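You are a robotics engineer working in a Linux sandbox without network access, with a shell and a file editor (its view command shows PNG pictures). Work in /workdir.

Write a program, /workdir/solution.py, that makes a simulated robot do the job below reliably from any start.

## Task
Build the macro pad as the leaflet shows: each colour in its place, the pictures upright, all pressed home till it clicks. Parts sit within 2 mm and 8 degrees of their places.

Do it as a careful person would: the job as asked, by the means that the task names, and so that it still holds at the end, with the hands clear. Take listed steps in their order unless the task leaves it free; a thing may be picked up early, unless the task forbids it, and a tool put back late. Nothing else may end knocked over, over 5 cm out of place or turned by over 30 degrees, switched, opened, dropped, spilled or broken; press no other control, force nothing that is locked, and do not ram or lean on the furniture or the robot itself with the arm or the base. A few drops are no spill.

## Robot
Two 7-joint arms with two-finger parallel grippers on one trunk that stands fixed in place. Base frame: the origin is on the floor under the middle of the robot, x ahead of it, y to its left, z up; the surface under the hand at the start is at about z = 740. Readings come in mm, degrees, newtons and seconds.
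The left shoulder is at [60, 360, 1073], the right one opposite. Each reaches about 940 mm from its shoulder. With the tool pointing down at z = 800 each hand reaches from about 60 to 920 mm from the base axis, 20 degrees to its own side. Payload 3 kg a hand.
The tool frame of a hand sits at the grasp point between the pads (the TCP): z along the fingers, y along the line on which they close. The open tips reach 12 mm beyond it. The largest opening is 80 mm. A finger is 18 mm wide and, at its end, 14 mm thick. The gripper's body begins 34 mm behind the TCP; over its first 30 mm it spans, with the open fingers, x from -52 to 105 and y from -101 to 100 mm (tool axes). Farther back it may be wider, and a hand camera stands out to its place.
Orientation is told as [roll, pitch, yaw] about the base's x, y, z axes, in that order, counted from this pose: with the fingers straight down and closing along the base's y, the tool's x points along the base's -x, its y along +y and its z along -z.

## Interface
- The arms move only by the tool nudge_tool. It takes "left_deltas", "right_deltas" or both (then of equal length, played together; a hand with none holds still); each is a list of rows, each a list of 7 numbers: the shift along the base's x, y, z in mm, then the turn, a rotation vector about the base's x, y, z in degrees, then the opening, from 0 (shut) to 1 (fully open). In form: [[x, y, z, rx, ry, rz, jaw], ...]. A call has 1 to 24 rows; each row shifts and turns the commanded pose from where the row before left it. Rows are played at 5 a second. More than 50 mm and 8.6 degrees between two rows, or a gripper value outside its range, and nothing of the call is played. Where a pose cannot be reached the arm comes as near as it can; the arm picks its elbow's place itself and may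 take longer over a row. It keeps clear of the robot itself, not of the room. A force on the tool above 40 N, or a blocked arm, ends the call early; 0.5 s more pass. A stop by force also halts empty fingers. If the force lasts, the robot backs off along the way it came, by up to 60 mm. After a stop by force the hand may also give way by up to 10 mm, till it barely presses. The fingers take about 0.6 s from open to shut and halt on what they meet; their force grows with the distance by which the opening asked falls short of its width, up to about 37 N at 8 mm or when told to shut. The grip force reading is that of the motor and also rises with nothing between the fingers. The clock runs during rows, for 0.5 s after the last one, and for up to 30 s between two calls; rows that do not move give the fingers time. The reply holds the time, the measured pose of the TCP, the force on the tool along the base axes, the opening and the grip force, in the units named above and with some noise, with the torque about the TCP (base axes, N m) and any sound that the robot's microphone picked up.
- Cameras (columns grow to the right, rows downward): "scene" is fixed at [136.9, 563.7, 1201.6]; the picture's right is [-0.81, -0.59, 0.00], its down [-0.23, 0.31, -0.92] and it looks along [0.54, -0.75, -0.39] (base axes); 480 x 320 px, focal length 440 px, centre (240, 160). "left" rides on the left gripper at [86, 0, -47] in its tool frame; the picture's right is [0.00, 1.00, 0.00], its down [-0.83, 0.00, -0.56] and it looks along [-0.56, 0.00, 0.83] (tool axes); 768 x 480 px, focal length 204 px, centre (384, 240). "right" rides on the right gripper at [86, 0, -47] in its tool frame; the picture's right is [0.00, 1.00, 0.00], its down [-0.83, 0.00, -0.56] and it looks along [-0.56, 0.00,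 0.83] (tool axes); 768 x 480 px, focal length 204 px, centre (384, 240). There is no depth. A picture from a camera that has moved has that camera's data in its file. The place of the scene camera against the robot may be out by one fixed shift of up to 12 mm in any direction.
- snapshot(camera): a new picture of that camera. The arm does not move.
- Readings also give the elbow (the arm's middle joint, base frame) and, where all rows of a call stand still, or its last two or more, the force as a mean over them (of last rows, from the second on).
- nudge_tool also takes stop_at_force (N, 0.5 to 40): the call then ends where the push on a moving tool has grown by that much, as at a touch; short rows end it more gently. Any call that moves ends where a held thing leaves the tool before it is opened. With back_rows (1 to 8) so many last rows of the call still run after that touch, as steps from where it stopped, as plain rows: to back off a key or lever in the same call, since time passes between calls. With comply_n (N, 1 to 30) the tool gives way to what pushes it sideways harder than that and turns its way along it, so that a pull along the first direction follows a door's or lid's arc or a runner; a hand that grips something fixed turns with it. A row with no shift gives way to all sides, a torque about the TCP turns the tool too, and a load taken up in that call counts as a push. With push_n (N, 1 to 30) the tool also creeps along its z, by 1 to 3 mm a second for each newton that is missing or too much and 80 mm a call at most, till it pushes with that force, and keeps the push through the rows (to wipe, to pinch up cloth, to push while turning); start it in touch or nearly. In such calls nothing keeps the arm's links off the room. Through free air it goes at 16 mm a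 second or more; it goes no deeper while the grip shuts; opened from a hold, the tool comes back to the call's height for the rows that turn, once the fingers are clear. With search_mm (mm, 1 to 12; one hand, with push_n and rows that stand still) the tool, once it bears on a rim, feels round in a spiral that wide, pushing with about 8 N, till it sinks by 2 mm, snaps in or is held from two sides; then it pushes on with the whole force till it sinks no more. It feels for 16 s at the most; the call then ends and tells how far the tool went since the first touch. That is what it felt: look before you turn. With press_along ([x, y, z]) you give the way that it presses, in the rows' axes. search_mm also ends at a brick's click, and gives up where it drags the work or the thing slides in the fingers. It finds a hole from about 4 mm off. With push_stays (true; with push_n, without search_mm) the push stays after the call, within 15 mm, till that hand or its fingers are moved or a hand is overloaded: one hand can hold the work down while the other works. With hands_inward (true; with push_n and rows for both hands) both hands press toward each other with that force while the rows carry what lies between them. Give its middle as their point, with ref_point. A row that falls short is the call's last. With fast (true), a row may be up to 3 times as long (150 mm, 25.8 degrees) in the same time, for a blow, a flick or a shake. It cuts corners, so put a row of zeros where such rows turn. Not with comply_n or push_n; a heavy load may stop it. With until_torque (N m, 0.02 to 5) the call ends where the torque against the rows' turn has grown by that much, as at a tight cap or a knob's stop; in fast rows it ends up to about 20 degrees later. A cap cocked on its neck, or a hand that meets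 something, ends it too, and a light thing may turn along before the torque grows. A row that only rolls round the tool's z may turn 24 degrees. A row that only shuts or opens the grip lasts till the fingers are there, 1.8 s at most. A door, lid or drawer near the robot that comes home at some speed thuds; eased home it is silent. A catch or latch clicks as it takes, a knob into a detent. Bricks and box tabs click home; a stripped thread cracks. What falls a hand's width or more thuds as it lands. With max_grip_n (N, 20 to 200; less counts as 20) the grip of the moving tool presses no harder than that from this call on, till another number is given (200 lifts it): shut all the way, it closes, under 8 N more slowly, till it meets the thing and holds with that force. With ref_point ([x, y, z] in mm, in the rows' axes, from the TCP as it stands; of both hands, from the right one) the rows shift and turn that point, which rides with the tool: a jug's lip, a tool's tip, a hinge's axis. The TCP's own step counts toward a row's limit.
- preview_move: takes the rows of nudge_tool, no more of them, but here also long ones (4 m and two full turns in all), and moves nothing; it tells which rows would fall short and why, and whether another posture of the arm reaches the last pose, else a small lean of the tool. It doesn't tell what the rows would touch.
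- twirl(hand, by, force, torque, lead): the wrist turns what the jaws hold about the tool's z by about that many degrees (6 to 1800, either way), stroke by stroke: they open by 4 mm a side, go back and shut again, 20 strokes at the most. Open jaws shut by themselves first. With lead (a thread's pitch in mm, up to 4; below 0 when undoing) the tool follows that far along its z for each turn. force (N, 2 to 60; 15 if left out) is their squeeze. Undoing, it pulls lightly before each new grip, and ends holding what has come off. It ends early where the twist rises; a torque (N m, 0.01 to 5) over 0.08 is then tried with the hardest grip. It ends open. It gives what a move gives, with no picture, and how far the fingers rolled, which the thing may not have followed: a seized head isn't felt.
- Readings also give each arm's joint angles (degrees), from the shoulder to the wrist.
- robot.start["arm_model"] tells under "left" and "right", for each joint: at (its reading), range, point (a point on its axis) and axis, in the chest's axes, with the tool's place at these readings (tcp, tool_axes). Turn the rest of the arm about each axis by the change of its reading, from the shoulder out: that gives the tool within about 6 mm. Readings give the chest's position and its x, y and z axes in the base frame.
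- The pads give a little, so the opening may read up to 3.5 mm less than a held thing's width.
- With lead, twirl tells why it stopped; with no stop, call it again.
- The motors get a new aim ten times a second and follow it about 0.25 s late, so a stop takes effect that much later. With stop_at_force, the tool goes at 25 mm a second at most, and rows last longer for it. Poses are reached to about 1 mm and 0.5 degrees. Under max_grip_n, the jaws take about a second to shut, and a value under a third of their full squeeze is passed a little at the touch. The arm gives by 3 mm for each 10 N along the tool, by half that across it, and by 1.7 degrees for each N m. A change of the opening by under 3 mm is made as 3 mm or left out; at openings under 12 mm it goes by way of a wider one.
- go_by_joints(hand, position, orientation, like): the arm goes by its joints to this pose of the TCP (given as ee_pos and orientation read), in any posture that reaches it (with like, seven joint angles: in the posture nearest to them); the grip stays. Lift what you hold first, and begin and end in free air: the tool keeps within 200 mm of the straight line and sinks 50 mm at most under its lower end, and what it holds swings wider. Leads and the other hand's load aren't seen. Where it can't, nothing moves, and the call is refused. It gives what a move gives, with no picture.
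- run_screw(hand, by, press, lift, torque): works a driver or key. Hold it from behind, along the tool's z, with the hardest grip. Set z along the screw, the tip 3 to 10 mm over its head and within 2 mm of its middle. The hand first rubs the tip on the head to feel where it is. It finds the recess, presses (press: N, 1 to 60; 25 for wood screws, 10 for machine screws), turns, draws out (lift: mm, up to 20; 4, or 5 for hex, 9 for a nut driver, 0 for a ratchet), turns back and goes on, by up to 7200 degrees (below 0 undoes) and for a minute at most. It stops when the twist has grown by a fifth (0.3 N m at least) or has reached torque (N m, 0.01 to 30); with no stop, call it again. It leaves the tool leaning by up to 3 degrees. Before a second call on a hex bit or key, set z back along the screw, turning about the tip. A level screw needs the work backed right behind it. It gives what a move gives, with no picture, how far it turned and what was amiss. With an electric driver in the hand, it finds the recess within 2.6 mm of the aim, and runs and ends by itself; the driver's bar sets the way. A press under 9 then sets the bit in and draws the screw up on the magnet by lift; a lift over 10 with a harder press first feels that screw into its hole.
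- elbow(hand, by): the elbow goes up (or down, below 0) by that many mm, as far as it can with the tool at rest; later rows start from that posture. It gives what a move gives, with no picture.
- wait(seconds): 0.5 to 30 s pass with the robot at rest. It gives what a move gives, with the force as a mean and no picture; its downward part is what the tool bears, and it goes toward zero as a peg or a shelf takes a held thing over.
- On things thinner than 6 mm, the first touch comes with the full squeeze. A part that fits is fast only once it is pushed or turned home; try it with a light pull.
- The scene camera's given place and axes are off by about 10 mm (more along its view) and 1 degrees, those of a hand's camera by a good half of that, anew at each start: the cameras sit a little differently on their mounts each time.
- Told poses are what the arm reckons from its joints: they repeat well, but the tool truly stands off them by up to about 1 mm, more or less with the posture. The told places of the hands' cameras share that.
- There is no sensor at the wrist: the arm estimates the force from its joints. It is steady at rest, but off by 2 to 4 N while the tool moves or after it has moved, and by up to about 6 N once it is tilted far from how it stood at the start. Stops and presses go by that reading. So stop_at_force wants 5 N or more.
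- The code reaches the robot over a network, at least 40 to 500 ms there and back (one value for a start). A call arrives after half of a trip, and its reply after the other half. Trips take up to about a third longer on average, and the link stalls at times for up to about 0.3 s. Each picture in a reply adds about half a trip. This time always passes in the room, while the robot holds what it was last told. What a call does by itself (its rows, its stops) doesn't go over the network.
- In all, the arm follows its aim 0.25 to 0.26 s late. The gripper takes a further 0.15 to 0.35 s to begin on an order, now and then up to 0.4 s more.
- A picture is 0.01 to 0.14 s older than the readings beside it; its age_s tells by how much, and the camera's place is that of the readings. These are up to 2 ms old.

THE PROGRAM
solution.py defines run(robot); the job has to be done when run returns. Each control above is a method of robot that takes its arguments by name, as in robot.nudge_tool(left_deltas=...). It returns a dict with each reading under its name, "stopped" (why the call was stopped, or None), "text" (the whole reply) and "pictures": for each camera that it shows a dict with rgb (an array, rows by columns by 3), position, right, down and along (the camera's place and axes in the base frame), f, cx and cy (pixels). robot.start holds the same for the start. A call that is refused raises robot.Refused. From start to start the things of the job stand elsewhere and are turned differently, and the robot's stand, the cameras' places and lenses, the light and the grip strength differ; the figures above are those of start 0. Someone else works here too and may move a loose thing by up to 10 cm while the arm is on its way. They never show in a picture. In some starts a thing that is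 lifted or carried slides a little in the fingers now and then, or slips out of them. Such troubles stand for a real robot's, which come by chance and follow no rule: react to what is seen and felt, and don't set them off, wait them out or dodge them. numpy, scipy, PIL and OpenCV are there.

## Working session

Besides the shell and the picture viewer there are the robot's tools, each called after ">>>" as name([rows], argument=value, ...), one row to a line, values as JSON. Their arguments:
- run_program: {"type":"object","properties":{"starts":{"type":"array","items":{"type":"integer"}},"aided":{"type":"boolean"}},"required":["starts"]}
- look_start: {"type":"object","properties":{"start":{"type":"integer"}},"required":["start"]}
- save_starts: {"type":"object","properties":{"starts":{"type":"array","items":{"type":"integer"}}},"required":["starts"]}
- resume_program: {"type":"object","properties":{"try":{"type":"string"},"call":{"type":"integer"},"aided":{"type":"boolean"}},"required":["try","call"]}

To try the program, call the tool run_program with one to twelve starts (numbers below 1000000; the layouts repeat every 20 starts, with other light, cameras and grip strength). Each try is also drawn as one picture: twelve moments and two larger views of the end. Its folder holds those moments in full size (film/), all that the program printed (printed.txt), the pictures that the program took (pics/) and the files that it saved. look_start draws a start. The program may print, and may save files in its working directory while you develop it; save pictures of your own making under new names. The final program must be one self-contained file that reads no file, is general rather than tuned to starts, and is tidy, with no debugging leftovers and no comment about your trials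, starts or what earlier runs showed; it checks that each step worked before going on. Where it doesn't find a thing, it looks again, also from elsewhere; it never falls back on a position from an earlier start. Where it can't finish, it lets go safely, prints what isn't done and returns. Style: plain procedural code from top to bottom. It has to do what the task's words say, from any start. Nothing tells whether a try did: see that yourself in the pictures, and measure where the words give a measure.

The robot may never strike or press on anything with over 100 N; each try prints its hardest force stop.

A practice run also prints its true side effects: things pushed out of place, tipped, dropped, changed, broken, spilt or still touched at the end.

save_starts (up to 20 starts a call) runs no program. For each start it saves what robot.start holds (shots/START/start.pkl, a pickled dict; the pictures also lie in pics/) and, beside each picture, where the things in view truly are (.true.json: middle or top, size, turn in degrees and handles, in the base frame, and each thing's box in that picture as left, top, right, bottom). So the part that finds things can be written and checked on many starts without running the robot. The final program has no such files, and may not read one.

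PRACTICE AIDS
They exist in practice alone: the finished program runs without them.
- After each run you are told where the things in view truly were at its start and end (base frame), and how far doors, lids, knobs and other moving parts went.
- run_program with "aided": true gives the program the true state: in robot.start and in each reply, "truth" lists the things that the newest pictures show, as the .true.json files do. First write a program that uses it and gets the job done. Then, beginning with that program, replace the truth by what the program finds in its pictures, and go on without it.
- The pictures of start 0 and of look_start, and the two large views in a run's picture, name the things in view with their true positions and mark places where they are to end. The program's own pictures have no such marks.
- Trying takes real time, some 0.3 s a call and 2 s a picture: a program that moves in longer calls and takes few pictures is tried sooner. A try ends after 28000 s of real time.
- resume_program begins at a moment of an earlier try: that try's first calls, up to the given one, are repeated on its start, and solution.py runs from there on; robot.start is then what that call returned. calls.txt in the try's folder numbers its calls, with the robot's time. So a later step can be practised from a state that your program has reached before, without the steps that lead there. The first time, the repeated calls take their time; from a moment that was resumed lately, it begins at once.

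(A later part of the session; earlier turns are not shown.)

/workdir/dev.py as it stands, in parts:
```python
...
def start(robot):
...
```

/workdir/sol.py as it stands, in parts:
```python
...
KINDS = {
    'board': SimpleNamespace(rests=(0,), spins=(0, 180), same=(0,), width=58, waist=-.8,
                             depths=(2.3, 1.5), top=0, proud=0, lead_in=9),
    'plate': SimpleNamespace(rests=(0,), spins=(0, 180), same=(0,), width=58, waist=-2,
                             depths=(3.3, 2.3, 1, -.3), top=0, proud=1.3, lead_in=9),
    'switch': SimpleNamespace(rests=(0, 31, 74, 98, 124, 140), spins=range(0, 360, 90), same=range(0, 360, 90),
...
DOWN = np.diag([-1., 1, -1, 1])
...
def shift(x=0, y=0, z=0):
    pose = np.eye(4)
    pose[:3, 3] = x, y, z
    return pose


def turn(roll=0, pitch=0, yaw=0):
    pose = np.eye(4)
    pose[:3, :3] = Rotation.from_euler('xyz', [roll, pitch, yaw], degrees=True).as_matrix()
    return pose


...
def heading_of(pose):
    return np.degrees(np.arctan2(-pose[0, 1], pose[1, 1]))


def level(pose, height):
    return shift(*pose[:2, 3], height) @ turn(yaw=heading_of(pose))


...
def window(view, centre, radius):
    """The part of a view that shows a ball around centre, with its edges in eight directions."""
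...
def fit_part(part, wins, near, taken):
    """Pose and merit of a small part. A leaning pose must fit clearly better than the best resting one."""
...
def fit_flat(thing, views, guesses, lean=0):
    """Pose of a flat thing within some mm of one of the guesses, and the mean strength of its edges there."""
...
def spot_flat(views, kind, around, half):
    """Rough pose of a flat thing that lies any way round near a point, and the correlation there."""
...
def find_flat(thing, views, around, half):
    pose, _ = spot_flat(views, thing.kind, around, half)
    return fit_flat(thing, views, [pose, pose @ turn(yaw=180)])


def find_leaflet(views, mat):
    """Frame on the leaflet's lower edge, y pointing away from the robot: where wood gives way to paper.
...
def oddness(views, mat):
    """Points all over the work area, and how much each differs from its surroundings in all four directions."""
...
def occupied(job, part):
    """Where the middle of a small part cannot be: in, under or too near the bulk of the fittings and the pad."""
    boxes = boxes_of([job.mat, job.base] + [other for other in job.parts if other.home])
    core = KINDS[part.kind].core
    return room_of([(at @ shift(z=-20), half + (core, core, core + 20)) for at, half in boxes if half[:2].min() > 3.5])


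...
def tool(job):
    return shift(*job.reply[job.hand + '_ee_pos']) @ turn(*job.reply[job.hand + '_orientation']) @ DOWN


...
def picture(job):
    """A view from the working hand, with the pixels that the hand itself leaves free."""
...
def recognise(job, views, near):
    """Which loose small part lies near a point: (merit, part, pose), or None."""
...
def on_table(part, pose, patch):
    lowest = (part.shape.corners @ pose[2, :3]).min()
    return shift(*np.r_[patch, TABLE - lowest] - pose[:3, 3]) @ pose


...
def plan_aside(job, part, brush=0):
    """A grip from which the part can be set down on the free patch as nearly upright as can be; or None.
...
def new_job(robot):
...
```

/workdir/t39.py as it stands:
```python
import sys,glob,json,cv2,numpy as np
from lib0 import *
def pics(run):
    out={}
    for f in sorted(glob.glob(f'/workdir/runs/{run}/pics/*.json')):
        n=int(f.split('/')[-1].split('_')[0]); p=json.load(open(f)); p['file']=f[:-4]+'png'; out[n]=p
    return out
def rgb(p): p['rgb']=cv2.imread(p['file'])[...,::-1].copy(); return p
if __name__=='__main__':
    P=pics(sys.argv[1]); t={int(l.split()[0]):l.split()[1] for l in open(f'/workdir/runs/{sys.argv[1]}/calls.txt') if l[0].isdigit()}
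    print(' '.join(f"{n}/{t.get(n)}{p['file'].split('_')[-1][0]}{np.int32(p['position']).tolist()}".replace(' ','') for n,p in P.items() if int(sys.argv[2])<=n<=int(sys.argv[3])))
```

View /tmp/sw.png

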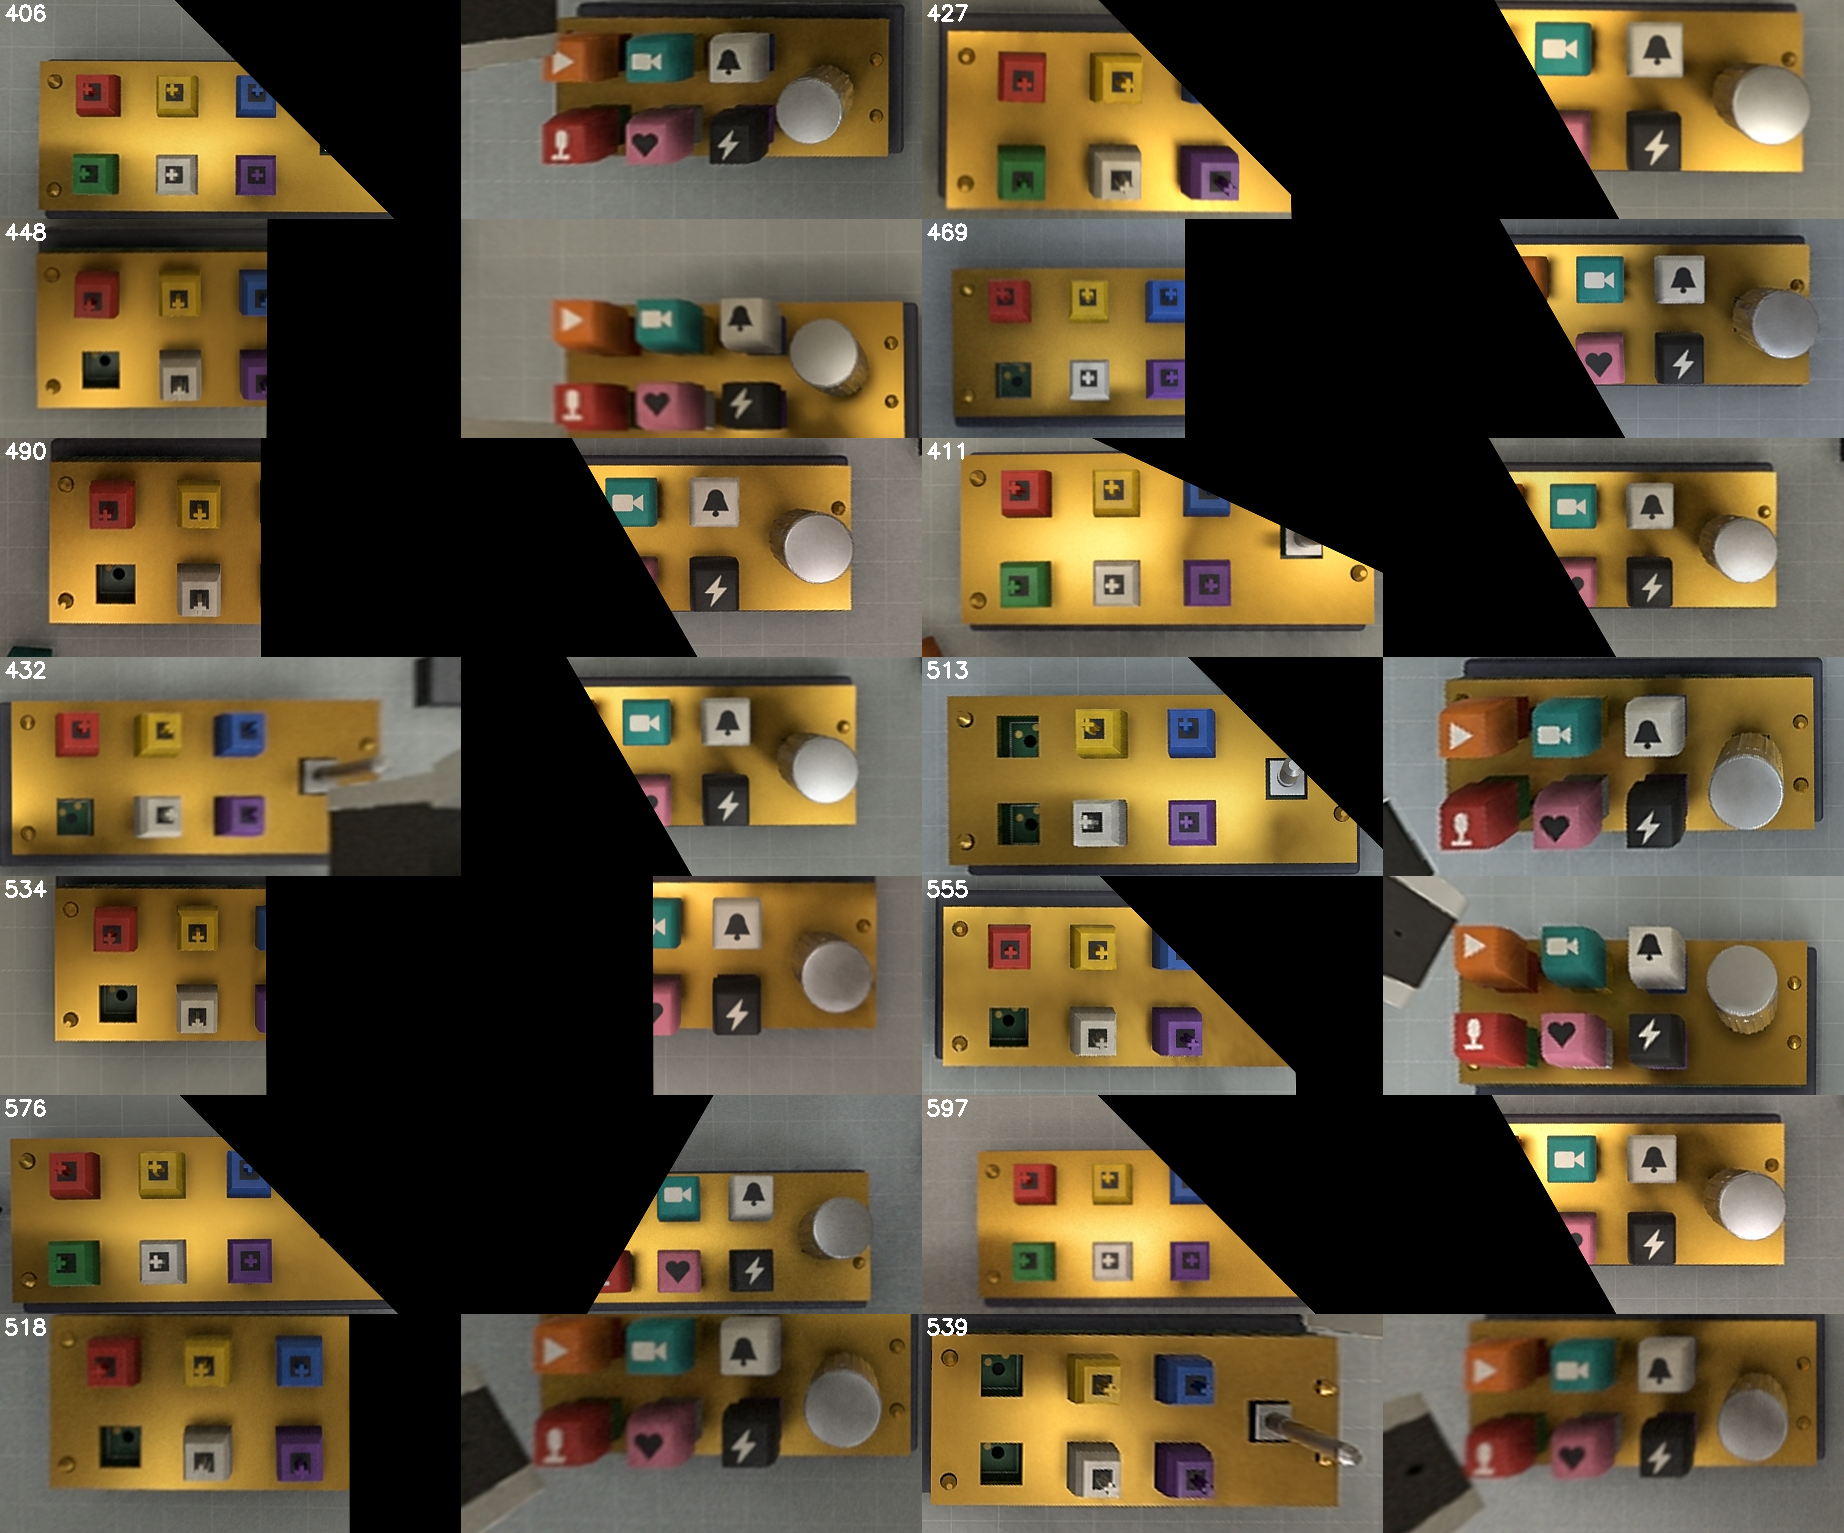

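>>> run_program(starts=[1000,2021,3042,4063,5084,6005,7109,8131,9152,10177])

```text
start 1000: the program ran to its end; ended at 2022 s after 1006 calls; force stops 0; side effects: none; picture: runs/067_start1000/film.png
truly, at the start (base frame, mm): circuit board middle [603.0, 165.0, 775.0], turned -90.0 degrees; switch plate middle [701.0, 165.0, 761.0], turned -90.0 degrees; volume knob middle [742.0, -139.0, 756.0], turned -19.0 degrees; red switch middle [563.0, -165.0, 757.0], turned 165.0 degrees; orange play keycap middle [584.0, -202.0, 753.0], turned 4.0 degrees; yellow switch middle [800.0, -29.0, 749.0], turned -85.0 degrees; teal camera keycap middle [642.0, 72.0, 753.0], turned 77.0 degrees; blue switch middle [673.0, -130.0, 757.0], turned -170.0 degrees; white bell keycap middle [797.0, -269.0, 745.0], turned 103.0 degrees; green switch middle [651.0, -168.0, 756.0], turned -110.0 degrees; red microphone keycap middle [617.0, -292.0, 753.0], turned 161.0 degrees; white switch middle [527.0, -301.0, 748.0], turned -85.0 degrees; pink heart keycap middle [538.0, 4.0, 751.0], turned -56.0 degrees; purple switch middle [782.0, -142.0, 749.0], turned -37.0 degrees; black flash keycap middle [565.0, -127.0, 753.0], turned -10.0 degrees; macro pad base middle [630.0, -30.0, 760.0], turned -90.0 degrees
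truly, at the end (base frame, mm): circuit board middle [629.0, -29.0, 777.0], turned -90.0 degrees; switch plate middle [630.0, -29.0, 768.0], turned -90.0 degrees; volume knob middle [629.0, -75.0, 785.0], turned 121.0 degrees; red switch middle [645.0, 17.0, 772.0], turned 180.0 degrees; orange play keycap middle [645.0, 17.0, 782.0], turned -90.0 degrees; yellow switch middle [645.0, -13.0, 772.0], turned -90.0 degrees; teal camera keycap middle [645.0, -13.0, 782.0], turned -90.0 degrees; blue switch middle [645.0, -43.0, 772.0], turned 180.0 degrees; white bell keycap middle [645.0, -43.0, 782.0], turned -89.0 degrees; green switch middle [615.0, 17.0, 772.0], turned 180.0 degrees; red microphone keycap middle [615.0, 17.0, 782.0], turned -91.0 degrees; white switch middle [615.0, -13.0, 772.0], turned 180.0 degrees; pink heart keycap middle [615.0, -13.0, 782.0], turned -90.0 degrees; purple switch middle [615.0, -43.0, 772.0], turned 89.0 degrees; black flash keycap middle [615.0, -43.0, 782.0], turned -90.0 degrees; teal t-shirt middle [680.0, 720.0, 742.0], its own corners (two of the hem, then the upper outer ends) [[312.0, 969.0, 742.0], [313.0, 471.0, 742.0], [862.0, 358.0, 741.0], [861.0, 1083.0, 741.0]], the middle of its top edge [993.0, 720.0, 742.0], 100% lying open
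The macro pad is built, with every part pressed home.

start 2021: the program ran to its end; ended at 1628 s after 825 calls; force stops 0; side effects: none; picture: runs/067_start2021/film.png
truly, at the start (base frame, mm): circuit board middle [653.0, 215.0, 775.0], turned -90.0 degrees; switch plate middle [751.0, 215.0, 761.0], turned -90.0 degrees; volume knob middle [827.0, -80.0, 748.0], turned 77.0 degrees; red switch middle [686.0, -114.0, 757.0], turned 61.0 degrees; orange play keycap middle [610.0, -65.0, 753.0], turned -117.0 degrees; yellow switch middle [758.0, -32.0, 757.0], turned 68.0 degrees; teal camera keycap middle [610.0, -106.0, 753.0], turned 148.0 degrees; blue switch middle [580.0, -21.0, 749.0], turned -92.0 degrees; white bell keycap middle [577.0, -149.0, 745.0], turned 62.0 degrees; green switch middle [686.0, -77.0, 757.0], turned 94.0 degrees; red microphone keycap middle [822.0, -226.0, 751.0], turned 58.0 degrees; white switch middle [775.0, -233.0, 757.0], turned -16.0 degrees; pink heart keycap middle [575.0, -232.0, 745.0], turned -104.0 degrees; purple switch middle [752.0, -190.0, 756.0], turned -61.0 degrees; black flash keycap middle [718.0, -239.0, 753.0], turned 25.0 degrees; macro pad base middle [680.0, 20.0, 760.0], turned -90.0 degrees
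truly, at the end (base frame, mm): circuit board middle [680.0, 20.0, 777.0], turned -90.0 degrees; switch plate middle [680.0, 20.0, 768.0], turned -90.0 degrees; volume knob middle [680.0, -26.0, 785.0], turned 125.0 degrees; red switch middle [694.0, 66.0, 772.0], turned 90.0 degrees; orange play keycap middle [694.0, 66.0, 782.0], turned -89.0 degrees; yellow switch middle [695.0, 36.0, 772.0], turned 90.0 degrees; teal camera keycap middle [695.0, 36.0, 782.0], turned -90.0 degrees; blue switch middle [695.0, 6.0, 772.0], turned -90.0 degrees; green switch middle [664.0, 66.0, 772.0], turned -90.0 degrees; red microphone keycap middle [664.0, 66.0, 782.0], turned -90.0 degrees; white switch middle [665.0, 36.0, 772.0], turned 0.0 degrees; pink heart keycap middle [665.0, 36.0, 782.0], turned -90.0 degrees; purple switch middle [665.0, 6.0, 772.0], turned -90.0 degrees; black flash keycap middle [665.0, 6.0, 782.0], turned -89.0 degrees; teal t-shirt middle [730.0, 770.0, 742.0], its own corners (two of the hem, then the upper outer ends) [[363.0, 1019.0, 742.0], [363.0, 521.0, 742.0], [913.0, 408.0, 741.0], [912.0, 1132.0, 741.0]], the middle of its top edge [1043.0, 770.0, 742.0], 100% lying open; blue lead middle [870.0, -761.0, 743.0]
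The macro pad is built, with every part pressed home.

start 3042: the program ran to its end; ended at 1791 s after 911 calls; force stops 0; side effects: none; picture: runs/067_start3042/film.png
truly, at the start (base frame, mm): circuit board middle [653.0, 115.0, 775.0], turned -90.0 degrees; switch plate middle [751.0, 115.0, 761.0], turned -90.0 degrees; volume knob middle [831.0, 133.0, 751.0], turned 94.0 degrees; red switch middle [681.0, -204.0, 757.0], turned -34.0 degrees; orange play keycap middle [601.0, -169.0, 753.0], turned 111.0 degrees; yellow switch middle [834.0, -36.0, 749.0], turned 46.0 degrees; teal camera keycap middle [598.0, 101.0, 753.0], turned -26.0 degrees; blue switch middle [645.0, -188.0, 757.0], turned 13.0 degrees; white bell keycap middle [643.0, -316.0, 753.0], turned -76.0 degrees; green switch middle [688.0, -326.0, 757.0], turned 129.0 degrees; red microphone keycap middle [764.0, -343.0, 753.0], turned -49.0 degrees; white switch middle [602.0, -83.0, 757.0], turned -36.0 degrees; pink heart keycap middle [612.0, -48.0, 753.0], turned -1.0 degrees; purple switch middle [847.0, -217.0, 749.0], turned 13.0 degrees; black flash keycap middle [601.0, -310.0, 753.0], turned 26.0 degrees; macro pad base middle [680.0, -80.0, 760.0], turned -90.0 degrees
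truly, at the end (base frame, mm): circuit board middle [679.0, -79.0, 777.0], turned -90.0 degrees; switch plate middle [679.0, -79.0, 768.0], turned -90.0 degrees; volume knob middle [679.0, -125.0, 785.0], turned 132.0 degrees; red switch middle [694.0, -33.0, 772.0], turned 1.0 degrees; orange play keycap middle [694.0, -33.0, 782.0], turned -90.0 degrees; yellow switch middle [694.0, -63.0, 772.0], turned -90.0 degrees; teal camera keycap middle [694.0, -63.0, 782.0], turned -90.0 degrees; blue switch middle [694.0, -93.0, 772.0], turned -90.0 degrees; white bell keycap middle [695.0, -93.0, 782.0], turned -90.0 degrees; green switch middle [664.0, -33.0, 772.0], turned 90.0 degrees; red microphone keycap middle [664.0, -33.0, 782.0], turned -90.0 degrees; pink heart keycap middle [664.0, -63.0, 782.0], turned -90.0 degrees; purple switch middle [664.0, -93.0, 772.0], turned -180.0 degrees; black flash keycap middle [665.0, -93.0, 782.0], turned -90.0 degrees; teal t-shirt middle [730.0, 670.0, 742.0], its own corners (two of the hem, then the upper outer ends) [[363.0, 919.0, 742.0], [363.0, 421.0, 742.0], [912.0, 308.0, 741.0], [911.0, 1033.0, 741.0]], the middle of its top edge [1043.0, 671.0, 742.0], 100% lying open
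The pink heart keycap slipped out of the fingers and has to be found again.
The macro pad is built, with every part pressed home.

start 4063: the program did not end by itself; ended at 167 s after 94 calls; force stops 0; side effects: none; picture: runs/067_start4063/film.png
truly, at the start (base frame, mm): circuit board middle [653.0, 215.0, 775.0], turned -90.0 degrees; switch plate middle [751.0, 215.0, 761.0], turned -90.0 degrees; volume knob middle [826.0, -98.0, 748.0], turned -111.0 degrees; red switch middle [723.0, -235.0, 756.0], turned -63.0 degrees; orange play keycap middle [576.0, 45.0, 745.0], turned -29.0 degrees; yellow switch middle [774.0, -61.0, 757.0], turned 113.0 degrees; teal camera keycap middle [619.0, 26.0, 753.0], turned -128.0 degrees; blue switch middle [646.0, 119.0, 757.0], turned -9.0 degrees; white bell keycap middle [598.0, -213.0, 753.0], turned 23.0 degrees; green switch middle [679.0, -180.0, 757.0], turned 158.0 degrees; red microphone keycap middle [809.0, -237.0, 753.0], turned 18.0 degrees; white switch middle [579.0, -64.0, 749.0], turned -17.0 degrees; pink heart keycap middle [626.0, -88.0, 753.0], turned 104.0 degrees; purple switch middle [742.0, 122.0, 757.0], turned 40.0 degrees; black flash keycap middle [607.0, -159.0, 753.0], turned 88.0 degrees; macro pad base middle [680.0, 20.0, 760.0], turned -90.0 degrees
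truly, at the end (base frame, mm): circuit board middle [653.0, 215.0, 775.0], turned -90.0 degrees; switch plate middle [751.0, 215.0, 761.0], turned -90.0 degrees; volume knob middle [826.0, -98.0, 748.0], turned -111.0 degrees; orange play keycap middle [576.0, 45.0, 745.0], turned -29.0 degrees; yellow switch middle [774.0, -61.0, 757.0], turned 113.0 degrees; teal camera keycap middle [619.0, 26.0, 753.0], turned -128.0 degrees; blue switch middle [646.0, 119.0, 757.0], turned -9.0 degrees; white bell keycap middle [598.0, -213.0, 753.0], turned 23.0 degrees; green switch middle [679.0, -180.0, 757.0], turned 158.0 degrees; white switch middle [552.0, -5.0, 748.0], turned -20.0 degrees; pink heart keycap middle [626.0, -88.0, 753.0], turned 104.0 degrees; purple switch middle [742.0, 122.0, 757.0], turned 40.0 degrees; black flash keycap middle [607.0, -159.0, 753.0], turned 88.0 degrees; macro pad base middle [680.0, 20.0, 760.0], turned -90.0 degrees; grey project board middle [705.0, 20.0, 751.0], turned -90.0 degrees; teal t-shirt middle [730.0, 770.0, 742.0], its own corners (two of the hem, then the upper outer ends) [[363.0, 1019.0, 742.0], [363.0, 521.0, 742.0], [913.0, 408.0, 741.0], [912.0, 1132.0, 741.0]], the middle of its top edge [1043.0, 770.0, 742.0], 100% lying open

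start 5084: the program ran to its end; ended at 1898 s after 853 calls; force stops 0; side effects: none; picture: runs/067_start5084/film.png
truly, at the start (base frame, mm): circuit board middle [553.0, 215.0, 775.0], turned -90.0 degrees; switch plate middle [651.0, 215.0, 761.0], turned -90.0 degrees; volume knob middle [706.0, 80.0, 756.0], turned 35.0 degrees; red switch middle [569.0, -240.0, 757.0], turned 169.0 degrees; orange play keycap middle [476.0, -112.0, 745.0], turned 136.0 degrees; yellow switch middle [739.0, -19.0, 748.0], turned 3.0 degrees; teal camera keycap middle [477.0, -203.0, 745.0], turned 88.0 degrees; blue switch middle [480.0, 181.0, 749.0], turned -157.0 degrees; white bell keycap middle [573.0, -121.0, 753.0], turned 56.0 degrees; green switch middle [710.0, -207.0, 757.0], turned 116.0 degrees; red microphone keycap middle [498.0, -20.0, 753.0], turned 166.0 degrees; white switch middle [512.0, -209.0, 757.0], turned -164.0 degrees; pink heart keycap middle [509.0, 52.0, 753.0], turned -100.0 degrees; purple switch middle [675.0, -15.0, 757.0], turned 75.0 degrees; black flash keycap middle [651.0, -220.0, 753.0], turned 169.0 degrees; macro pad base middle [580.0, 20.0, 760.0], turned -90.0 degrees
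truly, at the end (base frame, mm): circuit board middle [579.0, 20.0, 777.0], turned -90.0 degrees; switch plate middle [579.0, 20.0, 768.0], turned -90.0 degrees; volume knob middle [579.0, -26.0, 785.0], turned 33.0 degrees; orange play keycap middle [595.0, 66.0, 782.0], turned -92.0 degrees; teal camera keycap middle [595.0, 36.0, 782.0], turned -90.0 degrees; white bell keycap middle [594.0, 6.0, 782.0], turned -90.0 degrees; red microphone keycap middle [565.0, 66.0, 782.0], turned -89.0 degrees; pink heart keycap middle [565.0, 36.0, 782.0], turned -90.0 degrees; purple switch middle [564.0, 6.0, 772.0], turned 0.0 degrees; black flash keycap middle [564.0, 6.0, 782.0], turned -90.0 degrees; teal t-shirt middle [630.0, 770.0, 742.0], its own corners (two of the hem, then the upper outer ends) [[262.0, 1019.0, 742.0], [263.0, 521.0, 742.0], [812.0, 408.0, 741.0], [811.0, 1133.0, 741.0]], the middle of its top edge [943.0, 770.0, 742.0], 100% lying open; blue lead middle [770.0, -761.0, 743.0]; blue plug middle [874.0, -735.0, 747.0], turned -90.0 degrees; blue plug middle [874.0, -787.0, 747.0], turned -90.0 degrees
The yellow switch slipped out of the fingers and has to be found again.
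The macro pad is built, with every part pressed home.

start 6005: the program ran to its end; ended at 1339 s after 752 calls; force stops 0; side effects: none; picture: runs/067_start6005/film.png
truly, at the start (base frame, mm): circuit board middle [553.0, 215.0, 775.0], turned -90.0 degrees; switch plate middle [651.0, 215.0, 761.0], turned -90.0 degrees; volume knob middle [705.0, -16.0, 756.0], turned 124.0 degrees; red switch middle [479.0, -101.0, 749.0], turned 4.0 degrees; orange play keycap middle [512.0, 85.0, 753.0], turned 12.0 degrees; yellow switch middle [679.0, 108.0, 757.0], turned 135.0 degrees; teal camera keycap middle [478.0, 166.0, 745.0], turned 74.0 degrees; blue switch middle [513.0, 33.0, 757.0], turned -10.0 degrees; white bell keycap middle [552.0, -232.0, 753.0], turned 0.0 degrees; green switch middle [511.0, -62.0, 757.0], turned 92.0 degrees; red microphone keycap middle [550.0, -111.0, 753.0], turned 64.0 degrees; white switch middle [707.0, -227.0, 757.0], turned -155.0 degrees; pink heart keycap middle [744.0, -233.0, 745.0], turned 83.0 degrees; purple switch middle [754.0, -123.0, 748.0], turned 118.0 degrees; black flash keycap middle [589.0, -212.0, 753.0], turned 102.0 degrees; macro pad base middle [580.0, 20.0, 760.0], turned -90.0 degrees
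truly, at the end (base frame, mm): circuit board middle [580.0, 20.0, 777.0], turned -90.0 degrees; switch plate middle [580.0, 20.0, 768.0], turned -90.0 degrees; volume knob middle [580.0, -26.0, 785.0], turned 142.0 degrees; red switch middle [595.0, 66.0, 772.0], turned 90.0 degrees; orange play keycap middle [595.0, 66.0, 782.0], turned -90.0 degrees; yellow switch middle [595.0, 36.0, 772.0], turned 180.0 degrees; teal camera keycap middle [595.0, 36.0, 782.0], turned -90.0 degrees; blue switch middle [595.0, 6.0, 772.0], turned 0.0 degrees; white bell keycap middle [595.0, 6.0, 782.0], turned -90.0 degrees; green switch middle [565.0, 66.0, 772.0], turned 89.0 degrees; red microphone keycap middle [565.0, 66.0, 782.0], turned -90.0 degrees; white switch middle [565.0, 36.0, 772.0], turned 179.0 degrees; pink heart keycap middle [565.0, 36.0, 782.0], turned -90.0 degrees; purple switch middle [565.0, 6.0, 772.0], turned -90.0 degrees; black flash keycap middle [565.0, 6.0, 782.0], turned -90.0 degrees; teal t-shirt middle [630.0, 770.0, 742.0], its own corners (two of the hem, then the upper outer ends) [[263.0, 1019.0, 742.0], [263.0, 521.0, 742.0], [813.0, 408.0, 741.0], [812.0, 1132.0, 741.0]], the middle of its top edge [943.0, 770.0, 742.0], 100% lying open
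The macro pad is built, with every part pressed home.

start 7109: the program ran to its end; ended at 1875 s after 919 calls; force stops 0; side effects: none; picture: runs/067_start7109/film.png
truly, at the start (base frame, mm): circuit board middle [553.0, 165.0, 775.0], turned -90.0 degrees; switch plate middle [651.0, 165.0, 761.0], turned -90.0 degrees; volume knob middle [682.0, 52.0, 756.0], turned 118.0 degrees; red switch middle [621.0, -181.0, 763.0], turned -54.0 degrees; orange play keycap middle [585.0, -183.0, 753.0], turned 130.0 degrees; yellow switch middle [747.0, -135.0, 749.0], turned 107.0 degrees; teal camera keycap middle [490.0, -259.0, 751.0], turned 69.0 degrees; blue switch middle [502.0, -59.0, 757.0], turned 59.0 degrees; white bell keycap middle [502.0, -14.0, 753.0], turned -168.0 degrees; green switch middle [537.0, -266.0, 757.0], turned 94.0 degrees; red microphone keycap middle [491.0, 55.0, 752.0], turned 119.0 degrees; white switch middle [564.0, -219.0, 757.0], turned 112.0 degrees; pink heart keycap middle [482.0, -170.0, 749.0], turned -111.0 degrees; purple switch middle [748.0, -24.0, 749.0], turned -16.0 degrees; black flash keycap middle [488.0, -120.0, 750.0], turned -95.0 degrees; macro pad base middle [580.0, -30.0, 760.0], turned -90.0 degrees
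truly, at the end (base frame, mm): circuit board middle [579.0, -30.0, 777.0], turned -90.0 degrees; switch plate middle [579.0, -30.0, 768.0], turned -90.0 degrees; volume knob middle [580.0, -76.0, 785.0], turned 107.0 degrees; red switch middle [594.0, 16.0, 772.0], turned -180.0 degrees; orange play keycap middle [594.0, 16.0, 782.0], turned -90.0 degrees; yellow switch middle [594.0, -14.0, 772.0], turned 180.0 degrees; teal camera keycap middle [594.0, -14.0, 782.0], turned -90.0 degrees; blue switch middle [594.0, -44.0, 772.0], turned 90.0 degrees; white bell keycap middle [594.0, -44.0, 782.0], turned -90.0 degrees; green switch middle [564.0, 16.0, 772.0], turned 90.0 degrees; red microphone keycap middle [564.0, 16.0, 782.0], turned -90.0 degrees; white switch middle [564.0, -14.0, 772.0], turned 90.0 degrees; pink heart keycap middle [564.0, -14.0, 782.0], turned -90.0 degrees; purple switch middle [564.0, -44.0, 772.0], turned 0.0 degrees; black flash keycap middle [564.0, -44.0, 782.0], turned -90.0 degrees; teal t-shirt middle [630.0, 720.0, 742.0], its own corners (two of the hem, then the upper outer ends) [[262.0, 969.0, 742.0], [263.0, 471.0, 742.0], [812.0, 358.0, 741.0], [811.0, 1083.0, 741.0]], the middle of its top edge [943.0, 720.0, 742.0], 100% lying open
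The switch plate slipped out of the fingers and has to be found again.
The red switch slipped out of the fingers and has to be found again.
The macro pad is built, with every part pressed home.

start 8131: the program ran to its end; ended at 1631 s after 836 calls; force stops 0; side effects: none; picture: runs/067_start8131/film.png
truly, at the start (base frame, mm): circuit board middle [603.0, 315.0, 775.0], turned -90.0 degrees; switch plate middle [701.0, 315.0, 761.0], turned -90.0 degrees; volume knob middle [796.0, 185.0, 748.0], turned -17.0 degrees; red switch middle [528.0, -1.0, 748.0], turned 8.0 degrees; orange play keycap middle [579.0, 223.0, 753.0], turned 26.0 degrees; yellow switch middle [776.0, 235.0, 749.0], turned -18.0 degrees; teal camera keycap middle [644.0, -108.0, 753.0], turned -165.0 degrees; blue switch middle [562.0, 143.0, 757.0], turned -68.0 degrees; white bell keycap middle [564.0, 61.0, 753.0], turned 37.0 degrees; green switch middle [692.0, -144.0, 757.0], turned -80.0 degrees; red microphone keycap middle [599.0, -144.0, 753.0], turned 87.0 degrees; white switch middle [535.0, 104.0, 749.0], turned 22.0 degrees; pink heart keycap middle [597.0, -110.0, 753.0], turned -174.0 degrees; purple switch middle [781.0, -64.0, 749.0], turned -11.0 degrees; black flash keycap middle [612.0, 5.0, 753.0], turned 76.0 degrees; macro pad base middle [630.0, 120.0, 760.0], turned -90.0 degrees
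truly, at the end (base frame, mm): circuit board middle [629.0, 120.0, 777.0], turned -90.0 degrees; switch plate middle [629.0, 120.0, 768.0], turned -90.0 degrees; volume knob middle [629.0, 74.0, 785.0], turned -59.0 degrees; red switch middle [644.0, 166.0, 772.0], turned -90.0 degrees; orange play keycap middle [644.0, 166.0, 782.0], turned -90.0 degrees; yellow switch middle [644.0, 136.0, 772.0], turned 180.0 degrees; teal camera keycap middle [644.0, 136.0, 782.0], turned -90.0 degrees; blue switch middle [644.0, 106.0, 772.0], turned -91.0 degrees; white bell keycap middle [644.0, 106.0, 782.0], turned -90.0 degrees; red microphone keycap middle [614.0, 166.0, 782.0], turned -90.0 degrees; white switch middle [614.0, 136.0, 772.0], turned -90.0 degrees; pink heart keycap middle [614.0, 136.0, 782.0], turned -90.0 degrees; purple switch middle [614.0, 106.0, 772.0], turned 0.0 degrees; black flash keycap middle [614.0, 106.0, 782.0], turned -90.0 degrees; blue lead middle [820.0, -661.0, 743.0]; teal t-shirt middle [680.0, 870.0, 742.0], its own corners (two of the hem, then the upper outer ends) [[313.0, 1119.0, 742.0], [313.0, 621.0, 742.0], [863.0, 508.0, 741.0], [862.0, 1232.0, 741.0]], the middle of its top edge [993.0, 870.0, 742.0], 100% lying open
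The macro pad is built, with every part pressed home.

start 9152: the program ran to its end; ended at 1960 s after 891 calls; force stops 1, the hardest at 40 N; side effects: none; picture: runs/067_start9152/film.png
truly, at the start (base frame, mm): circuit board middle [653.0, 265.0, 775.0], turned -90.0 degrees; switch plate middle [751.0, 265.0, 761.0], turned -90.0 degrees; volume knob middle [776.0, -20.0, 756.0], turned -148.0 degrees; red switch middle [574.0, -108.0, 748.0], turned -104.0 degrees; orange play keycap middle [587.0, -67.0, 750.0], turned -170.0 degrees; yellow switch middle [838.0, 21.0, 748.0], turned -4.0 degrees; teal camera keycap middle [639.0, -155.0, 753.0], turned 92.0 degrees; blue switch middle [661.0, -63.0, 757.0], turned -89.0 degrees; white bell keycap middle [617.0, 53.0, 753.0], turned -138.0 degrees; green switch middle [849.0, -185.0, 749.0], turned 158.0 degrees; red microphone keycap middle [598.0, 132.0, 753.0], turned 6.0 degrees; white switch middle [694.0, -29.0, 757.0], turned -91.0 degrees; pink heart keycap middle [598.0, -28.0, 753.0], turned 92.0 degrees; purple switch middle [830.0, -81.0, 749.0], turned -173.0 degrees; black flash keycap middle [581.0, -185.0, 745.0], turned 122.0 degrees; macro pad base middle [680.0, 70.0, 760.0], turned -90.0 degrees
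truly, at the end (base frame, mm): circuit board middle [679.0, 70.0, 777.0], turned -90.0 degrees; switch plate middle [679.0, 70.0, 768.0], turned -90.0 degrees; volume knob middle [679.0, 24.0, 785.0], turned -67.0 degrees; orange play keycap middle [694.0, 116.0, 782.0], turned -90.0 degrees; yellow switch middle [694.0, 86.0, 772.0], turned 90.0 degrees; teal camera keycap middle [694.0, 86.0, 782.0], turned -90.0 degrees; blue switch middle [694.0, 56.0, 772.0], turned -90.0 degrees; white bell keycap middle [694.0, 56.0, 782.0], turned -90.0 degrees; red microphone keycap middle [664.0, 116.0, 782.0], turned -90.0 degrees; white switch middle [664.0, 86.0, 772.0], turned -180.0 degrees; pink heart keycap middle [664.0, 86.0, 782.0], turned -89.0 degrees; purple switch middle [664.0, 56.0, 772.0], turned -180.0 degrees; black flash keycap middle [664.0, 56.0, 782.0], turned -90.0 degrees; teal t-shirt middle [730.0, 820.0, 742.0], its own corners (two of the hem, then the upper outer ends) [[363.0, 1069.0, 742.0], [363.0, 571.0, 742.0], [913.0, 458.0, 741.0], [912.0, 1182.0, 741.0]], the middle of its top edge [1043.0, 820.0, 742.0], 100% lying open; blue lead middle [870.0, -711.0, 743.0]
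The macro pad is built, with every part pressed home.

start 10177: the program ran to its end; ended at 1804 s after 909 calls; force stops 0; side effects: none; picture: runs/067_start10177/film.png
truly, at the start (base frame, mm): circuit board middle [603.0, 265.0, 775.0], turned -90.0 degrees; switch plate middle [701.0, 265.0, 761.0], turned -90.0 degrees; volume knob middle [793.0, 231.0, 748.0], turned -176.0 degrees; red switch middle [547.0, -44.0, 757.0], turned -31.0 degrees; orange play keycap middle [597.0, -193.0, 753.0], turned -29.0 degrees; yellow switch middle [689.0, 7.0, 757.0], turned 109.0 degrees; teal camera keycap middle [780.0, -195.0, 745.0], turned 127.0 degrees; blue switch middle [530.0, -133.0, 749.0], turned 156.0 degrees; white bell keycap middle [677.0, -183.0, 753.0], turned 30.0 degrees; green switch middle [525.0, -1.0, 748.0], turned -88.0 degrees; red microphone keycap middle [625.0, -108.0, 753.0], turned -87.0 degrees; white switch middle [569.0, 46.0, 757.0], turned -58.0 degrees; pink heart keycap middle [564.0, 117.0, 753.0], turned -68.0 degrees; purple switch middle [790.0, -3.0, 749.0], turned -83.0 degrees; black flash keycap middle [641.0, -148.0, 753.0], turned 86.0 degrees; macro pad base middle [630.0, 70.0, 760.0], turned -90.0 degrees
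truly, at the end (base frame, mm): circuit board middle [630.0, 71.0, 777.0], turned -90.0 degrees; switch plate middle [630.0, 70.0, 768.0], turned -90.0 degrees; volume knob middle [630.0, 25.0, 785.0], turned 114.0 degrees; orange play keycap middle [645.0, 116.0, 782.0], turned -90.0 degrees; teal camera keycap middle [645.0, 86.0, 782.0], turned -90.0 degrees; white bell keycap middle [645.0, 56.0, 782.0], turned -90.0 degrees; red microphone keycap middle [615.0, 116.0, 782.0], turned -91.0 degrees; white switch middle [615.0, 86.0, 772.0], turned -90.0 degrees; pink heart keycap middle [615.0, 86.0, 782.0], turned -90.0 degrees; purple switch middle [615.0, 56.0, 772.0], turned -90.0 degrees; black flash keycap middle [615.0, 56.0, 782.0], turned -90.0 degrees; teal t-shirt middle [680.0, 820.0, 742.0], its own corners (two of the hem, then the upper outer ends) [[312.0, 1069.0, 742.0], [313.0, 571.0, 742.0], [862.0, 458.0, 741.0], [861.0, 1183.0, 741.0]], the middle of its top edge [993.0, 820.0, 742.0], 100% lying open; blue lead middle [820.0, -711.0, 743.0]; blue plug middle [924.0, -685.0, 747.0], turned -90.0 degrees
The macro pad is built, with every part pressed home.
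```

```bash
cd /workdir; echo printed:; cat runs/067_start4063/printed.txt; tail -5 runs/067_start4063/calls.txt; ls runs/067_start4063; free -m; cat /sys/fs/cgroup/memory.max /sys/fs/cgroup/memory.peak /sys/fs/cgroup/memory.events 2>&1; dmesg 2>/dev/null | tail -5; df -h /workdir /tmp | tail -2; du -sh runs
cat > /tmp/e.py <<'E'
import sys; sys.path.insert(0,'/workdir')
from t39 import *
run='067_start2021'; P=pics(run); ns=sorted(P); T=[]
for n in ns[-2:]:
    T.append(rgb(P[n])['rgb'][40:440,100:668])
f=cv2.imread(sorted(glob.glob(f'/workdir/runs/{run}/film/*'))[-1])[...,::-1]
cv2.imwrite('/tmp/e.png',np.hstack(T+[f])[...,::-1])
E
python3 /tmp/e.py
```

```text
printed:
90 160.5 s snapshot
91 165.1 s nudge_tool
92 165.2 s snapshot
93 167.1 s nudge_tool
94 167.2 s snapshot
calls.txt
film
film.png
pics
printed.txt
solution.py
               total        used        free      shared  buff/cache   available
Mem:            3984         401        2595          13        1253        3583
Swap:              0           0           0
cat: /sys/fs/cgroup/memory.max: No such file or directory
cat: /sys/fs/cgroup/memory.peak: No such file or directory
cat: /sys/fs/cgroup/memory.events: No such file or directory
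/dev/vda        252G   27G   55G  33% /
/dev/vda        252G   27G   55G  33% /
25G	runs
```

View /tmp/e.png

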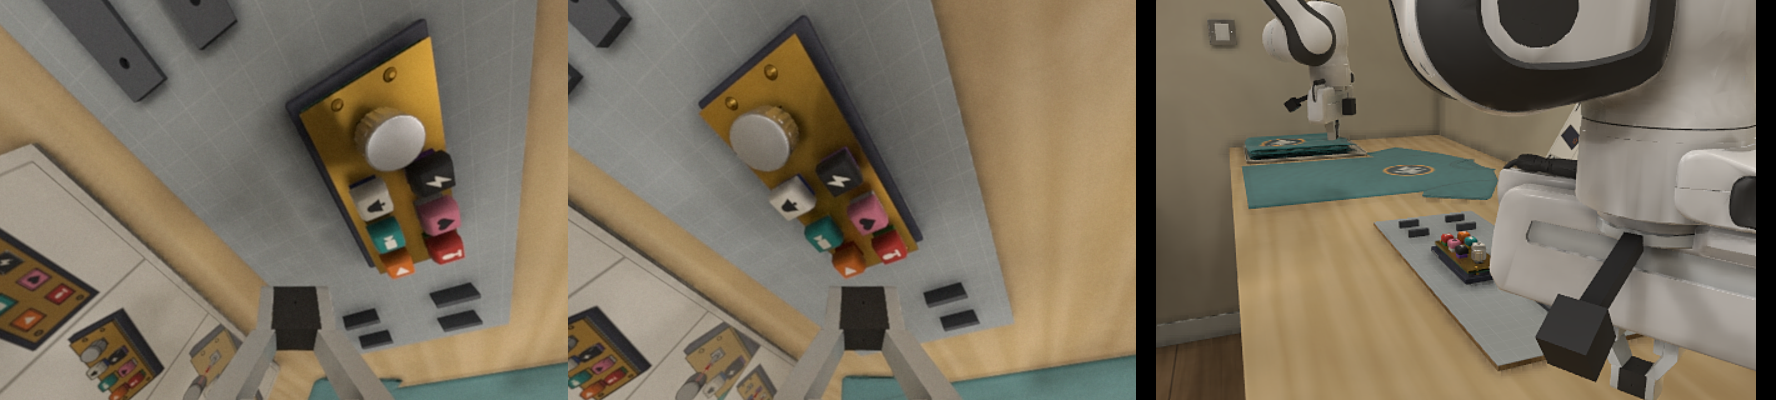

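```bash
cd /workdir && cat > t53.py <<'E'
import resource,tracemalloc,time,sys
from t39 import *
import sol
from sol import *
rss=lambda: resource.getrusage(0).ru_maxrss//1024
run=sys.argv[1]; bx,by=map(float,sys.argv[2:4])
P=pics(run); ns=sorted(P)
print('imports',rss()); tracemalloc.start(); t0=time.process_time()
def mark(name,*a):
    global t0
    cur,peak=tracemalloc.get_traced_memory(); tracemalloc.reset_peak()
    print(f'{name}: now {cur>>20} peak {peak>>20} maxrss {rss()} t {time.process_time()-t0:.1f}',*a); t0=time.process_time()
def pose(p): return p[:3,3].round(1),round(heading_of(p),1)
job=new_job(SimpleNamespace(start={})); mark('models')
def view(n):
    p=dict(P[n]); rgb(p); hand=p['file'].split('_')[-1][:-4]
    cam=np.eye(4); cam[:3]=np.c_[p['right'],p['down'],p['along'],p['position']]
    m=np.eye(4); m[:3]=np.c_[(0,1,0),(-.829,0,-.559),(-.559,0,.829),(86,0,-47)]
    T=cam@inv(m); job.hand=hand
    job.reply={hand+'_ee_pos':T[:3,3],hand+'_orientation':Rotation.from_matrix((T@DOWN)[:3,:3]).as_euler('xyz',degrees=True),hand+'_gripper_width':0}
    job.robot=SimpleNamespace(snapshot=lambda camera:{'pictures':{hand:p}})
    return picture(job)
sv=[n for n in ns if n>20 and abs(P[n]['position'][2]-924.5)<2][:16]
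job.base.pose=shift(bx,by,760)@turn(yaw=-90)
views=[view(n) for n in [n for n in ns if n][:11]]; spot_flat(views[:1],'base',(640,0,760),330); mark('spot base')
r=fit_flat(job.base,views[1:],[job.base.pose@turn(yaw=a) for a in range(-15,16,5)]); mark('fit base',pose(r[0]),r[1])
views=None; views=[view(n) for n in sv]; mark('views',len(views))
r=find_flat(job.mat,views[1::2],(bx,by,748),400); job.mat.pose=level(r[0],748); mark('mat',pose(r[0]),r[1])
job.leaflet=find_leaflet(views,job.mat.pose); mark('leaflet',pose(job.leaflet))
for part in job.parts[:2]:
    part.pose,s=find_flat(part,views,(*job.mat.pose[:2,3],763),420); mark(part.name,pose(part.pose),s)
pts,con=oddness(views,job.mat.pose); mark('oddness',con.sum())
later=[n for n in ns if n>sv[-1]][:6]
for a,b in zip(later[::2],later[1::2]):
    vs=[view(a),view(b)]; near=np.r_[(vs[0].tool@shift(55,0,0))[:2,3]/2+(vs[1].tool@shift(55,0,0))[:2,3]/2,751]
    f=recognise(job,vs,near); mark('recognise',f and (f[1].name,round(f[0])))
for name in ('volume knob','black flash keycap'):
    part=[p for p in job.parts if p.name==name][0]
    fit_part(part,[window(v,near,38) for v in vs],near,occupied(job,part)); mark('fit '+name)
    part.pose=on_table(part,turn(pitch=KINDS[part.kind].rests[1]),(bx-60,by-150)); plan_aside(job,part,3); mark('plan')
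E
python3 t53.py 052_start363 680 20
```

```text
imports 94
models: now 32 peak 68 maxrss 168 t 7.3
spot base: now 98 peak 134 maxrss 250 t 2.2
fit base: now 99 peak 336 maxrss 459 t 3.2 (array([688. ,  14.3, 769.8]), np.float64(-90.4)) 0.20933329632520278
views: now 127 peak 134 maxrss 459 t 0.2 16
mat: now 131 peak 521 maxrss 660 t 3.8 (array([691.4,  23.1, 752.8]), np.float64(91.7)) -0.015586234942945535
leaflet: now 131 peak 143 maxrss 660 t 1.6 (array([930.8,  -2.9, 740. ]), np.float64(-85.0))
circuit board: now 135 peak 230 maxrss 660 t 4.6 (array([656.6, 220.7, 764.2]), np.float64(-88.9)) 0.15297726749970345
switch plate: now 138 peak 222 maxrss 660 t 4.7 (array([761.6, 214.3, 773.5]), np.float64(-89.9)) 0.4508882373232149
oddness: now 142 peak 156 maxrss 660 t 1.0 5845.634
recognise: now 158 peak 435 maxrss 660 t 3.6 ('yellow switch', 420)
recognise: now 158 peak 435 maxrss 660 t 5.0 ('teal camera keycap', 609)
recognise: now 158 peak 503 maxrss 660 t 5.4 ('orange play keycap', 547)
fit volume knob: now 158 peak 503 maxrss 660 t 1.1
plan: now 158 peak 174 maxrss 660 t 1.3
fit black flash keycap: now 158 peak 436 maxrss 660 t 1.1
plan: now 158 peak 172 maxrss 660 t 1.1
```

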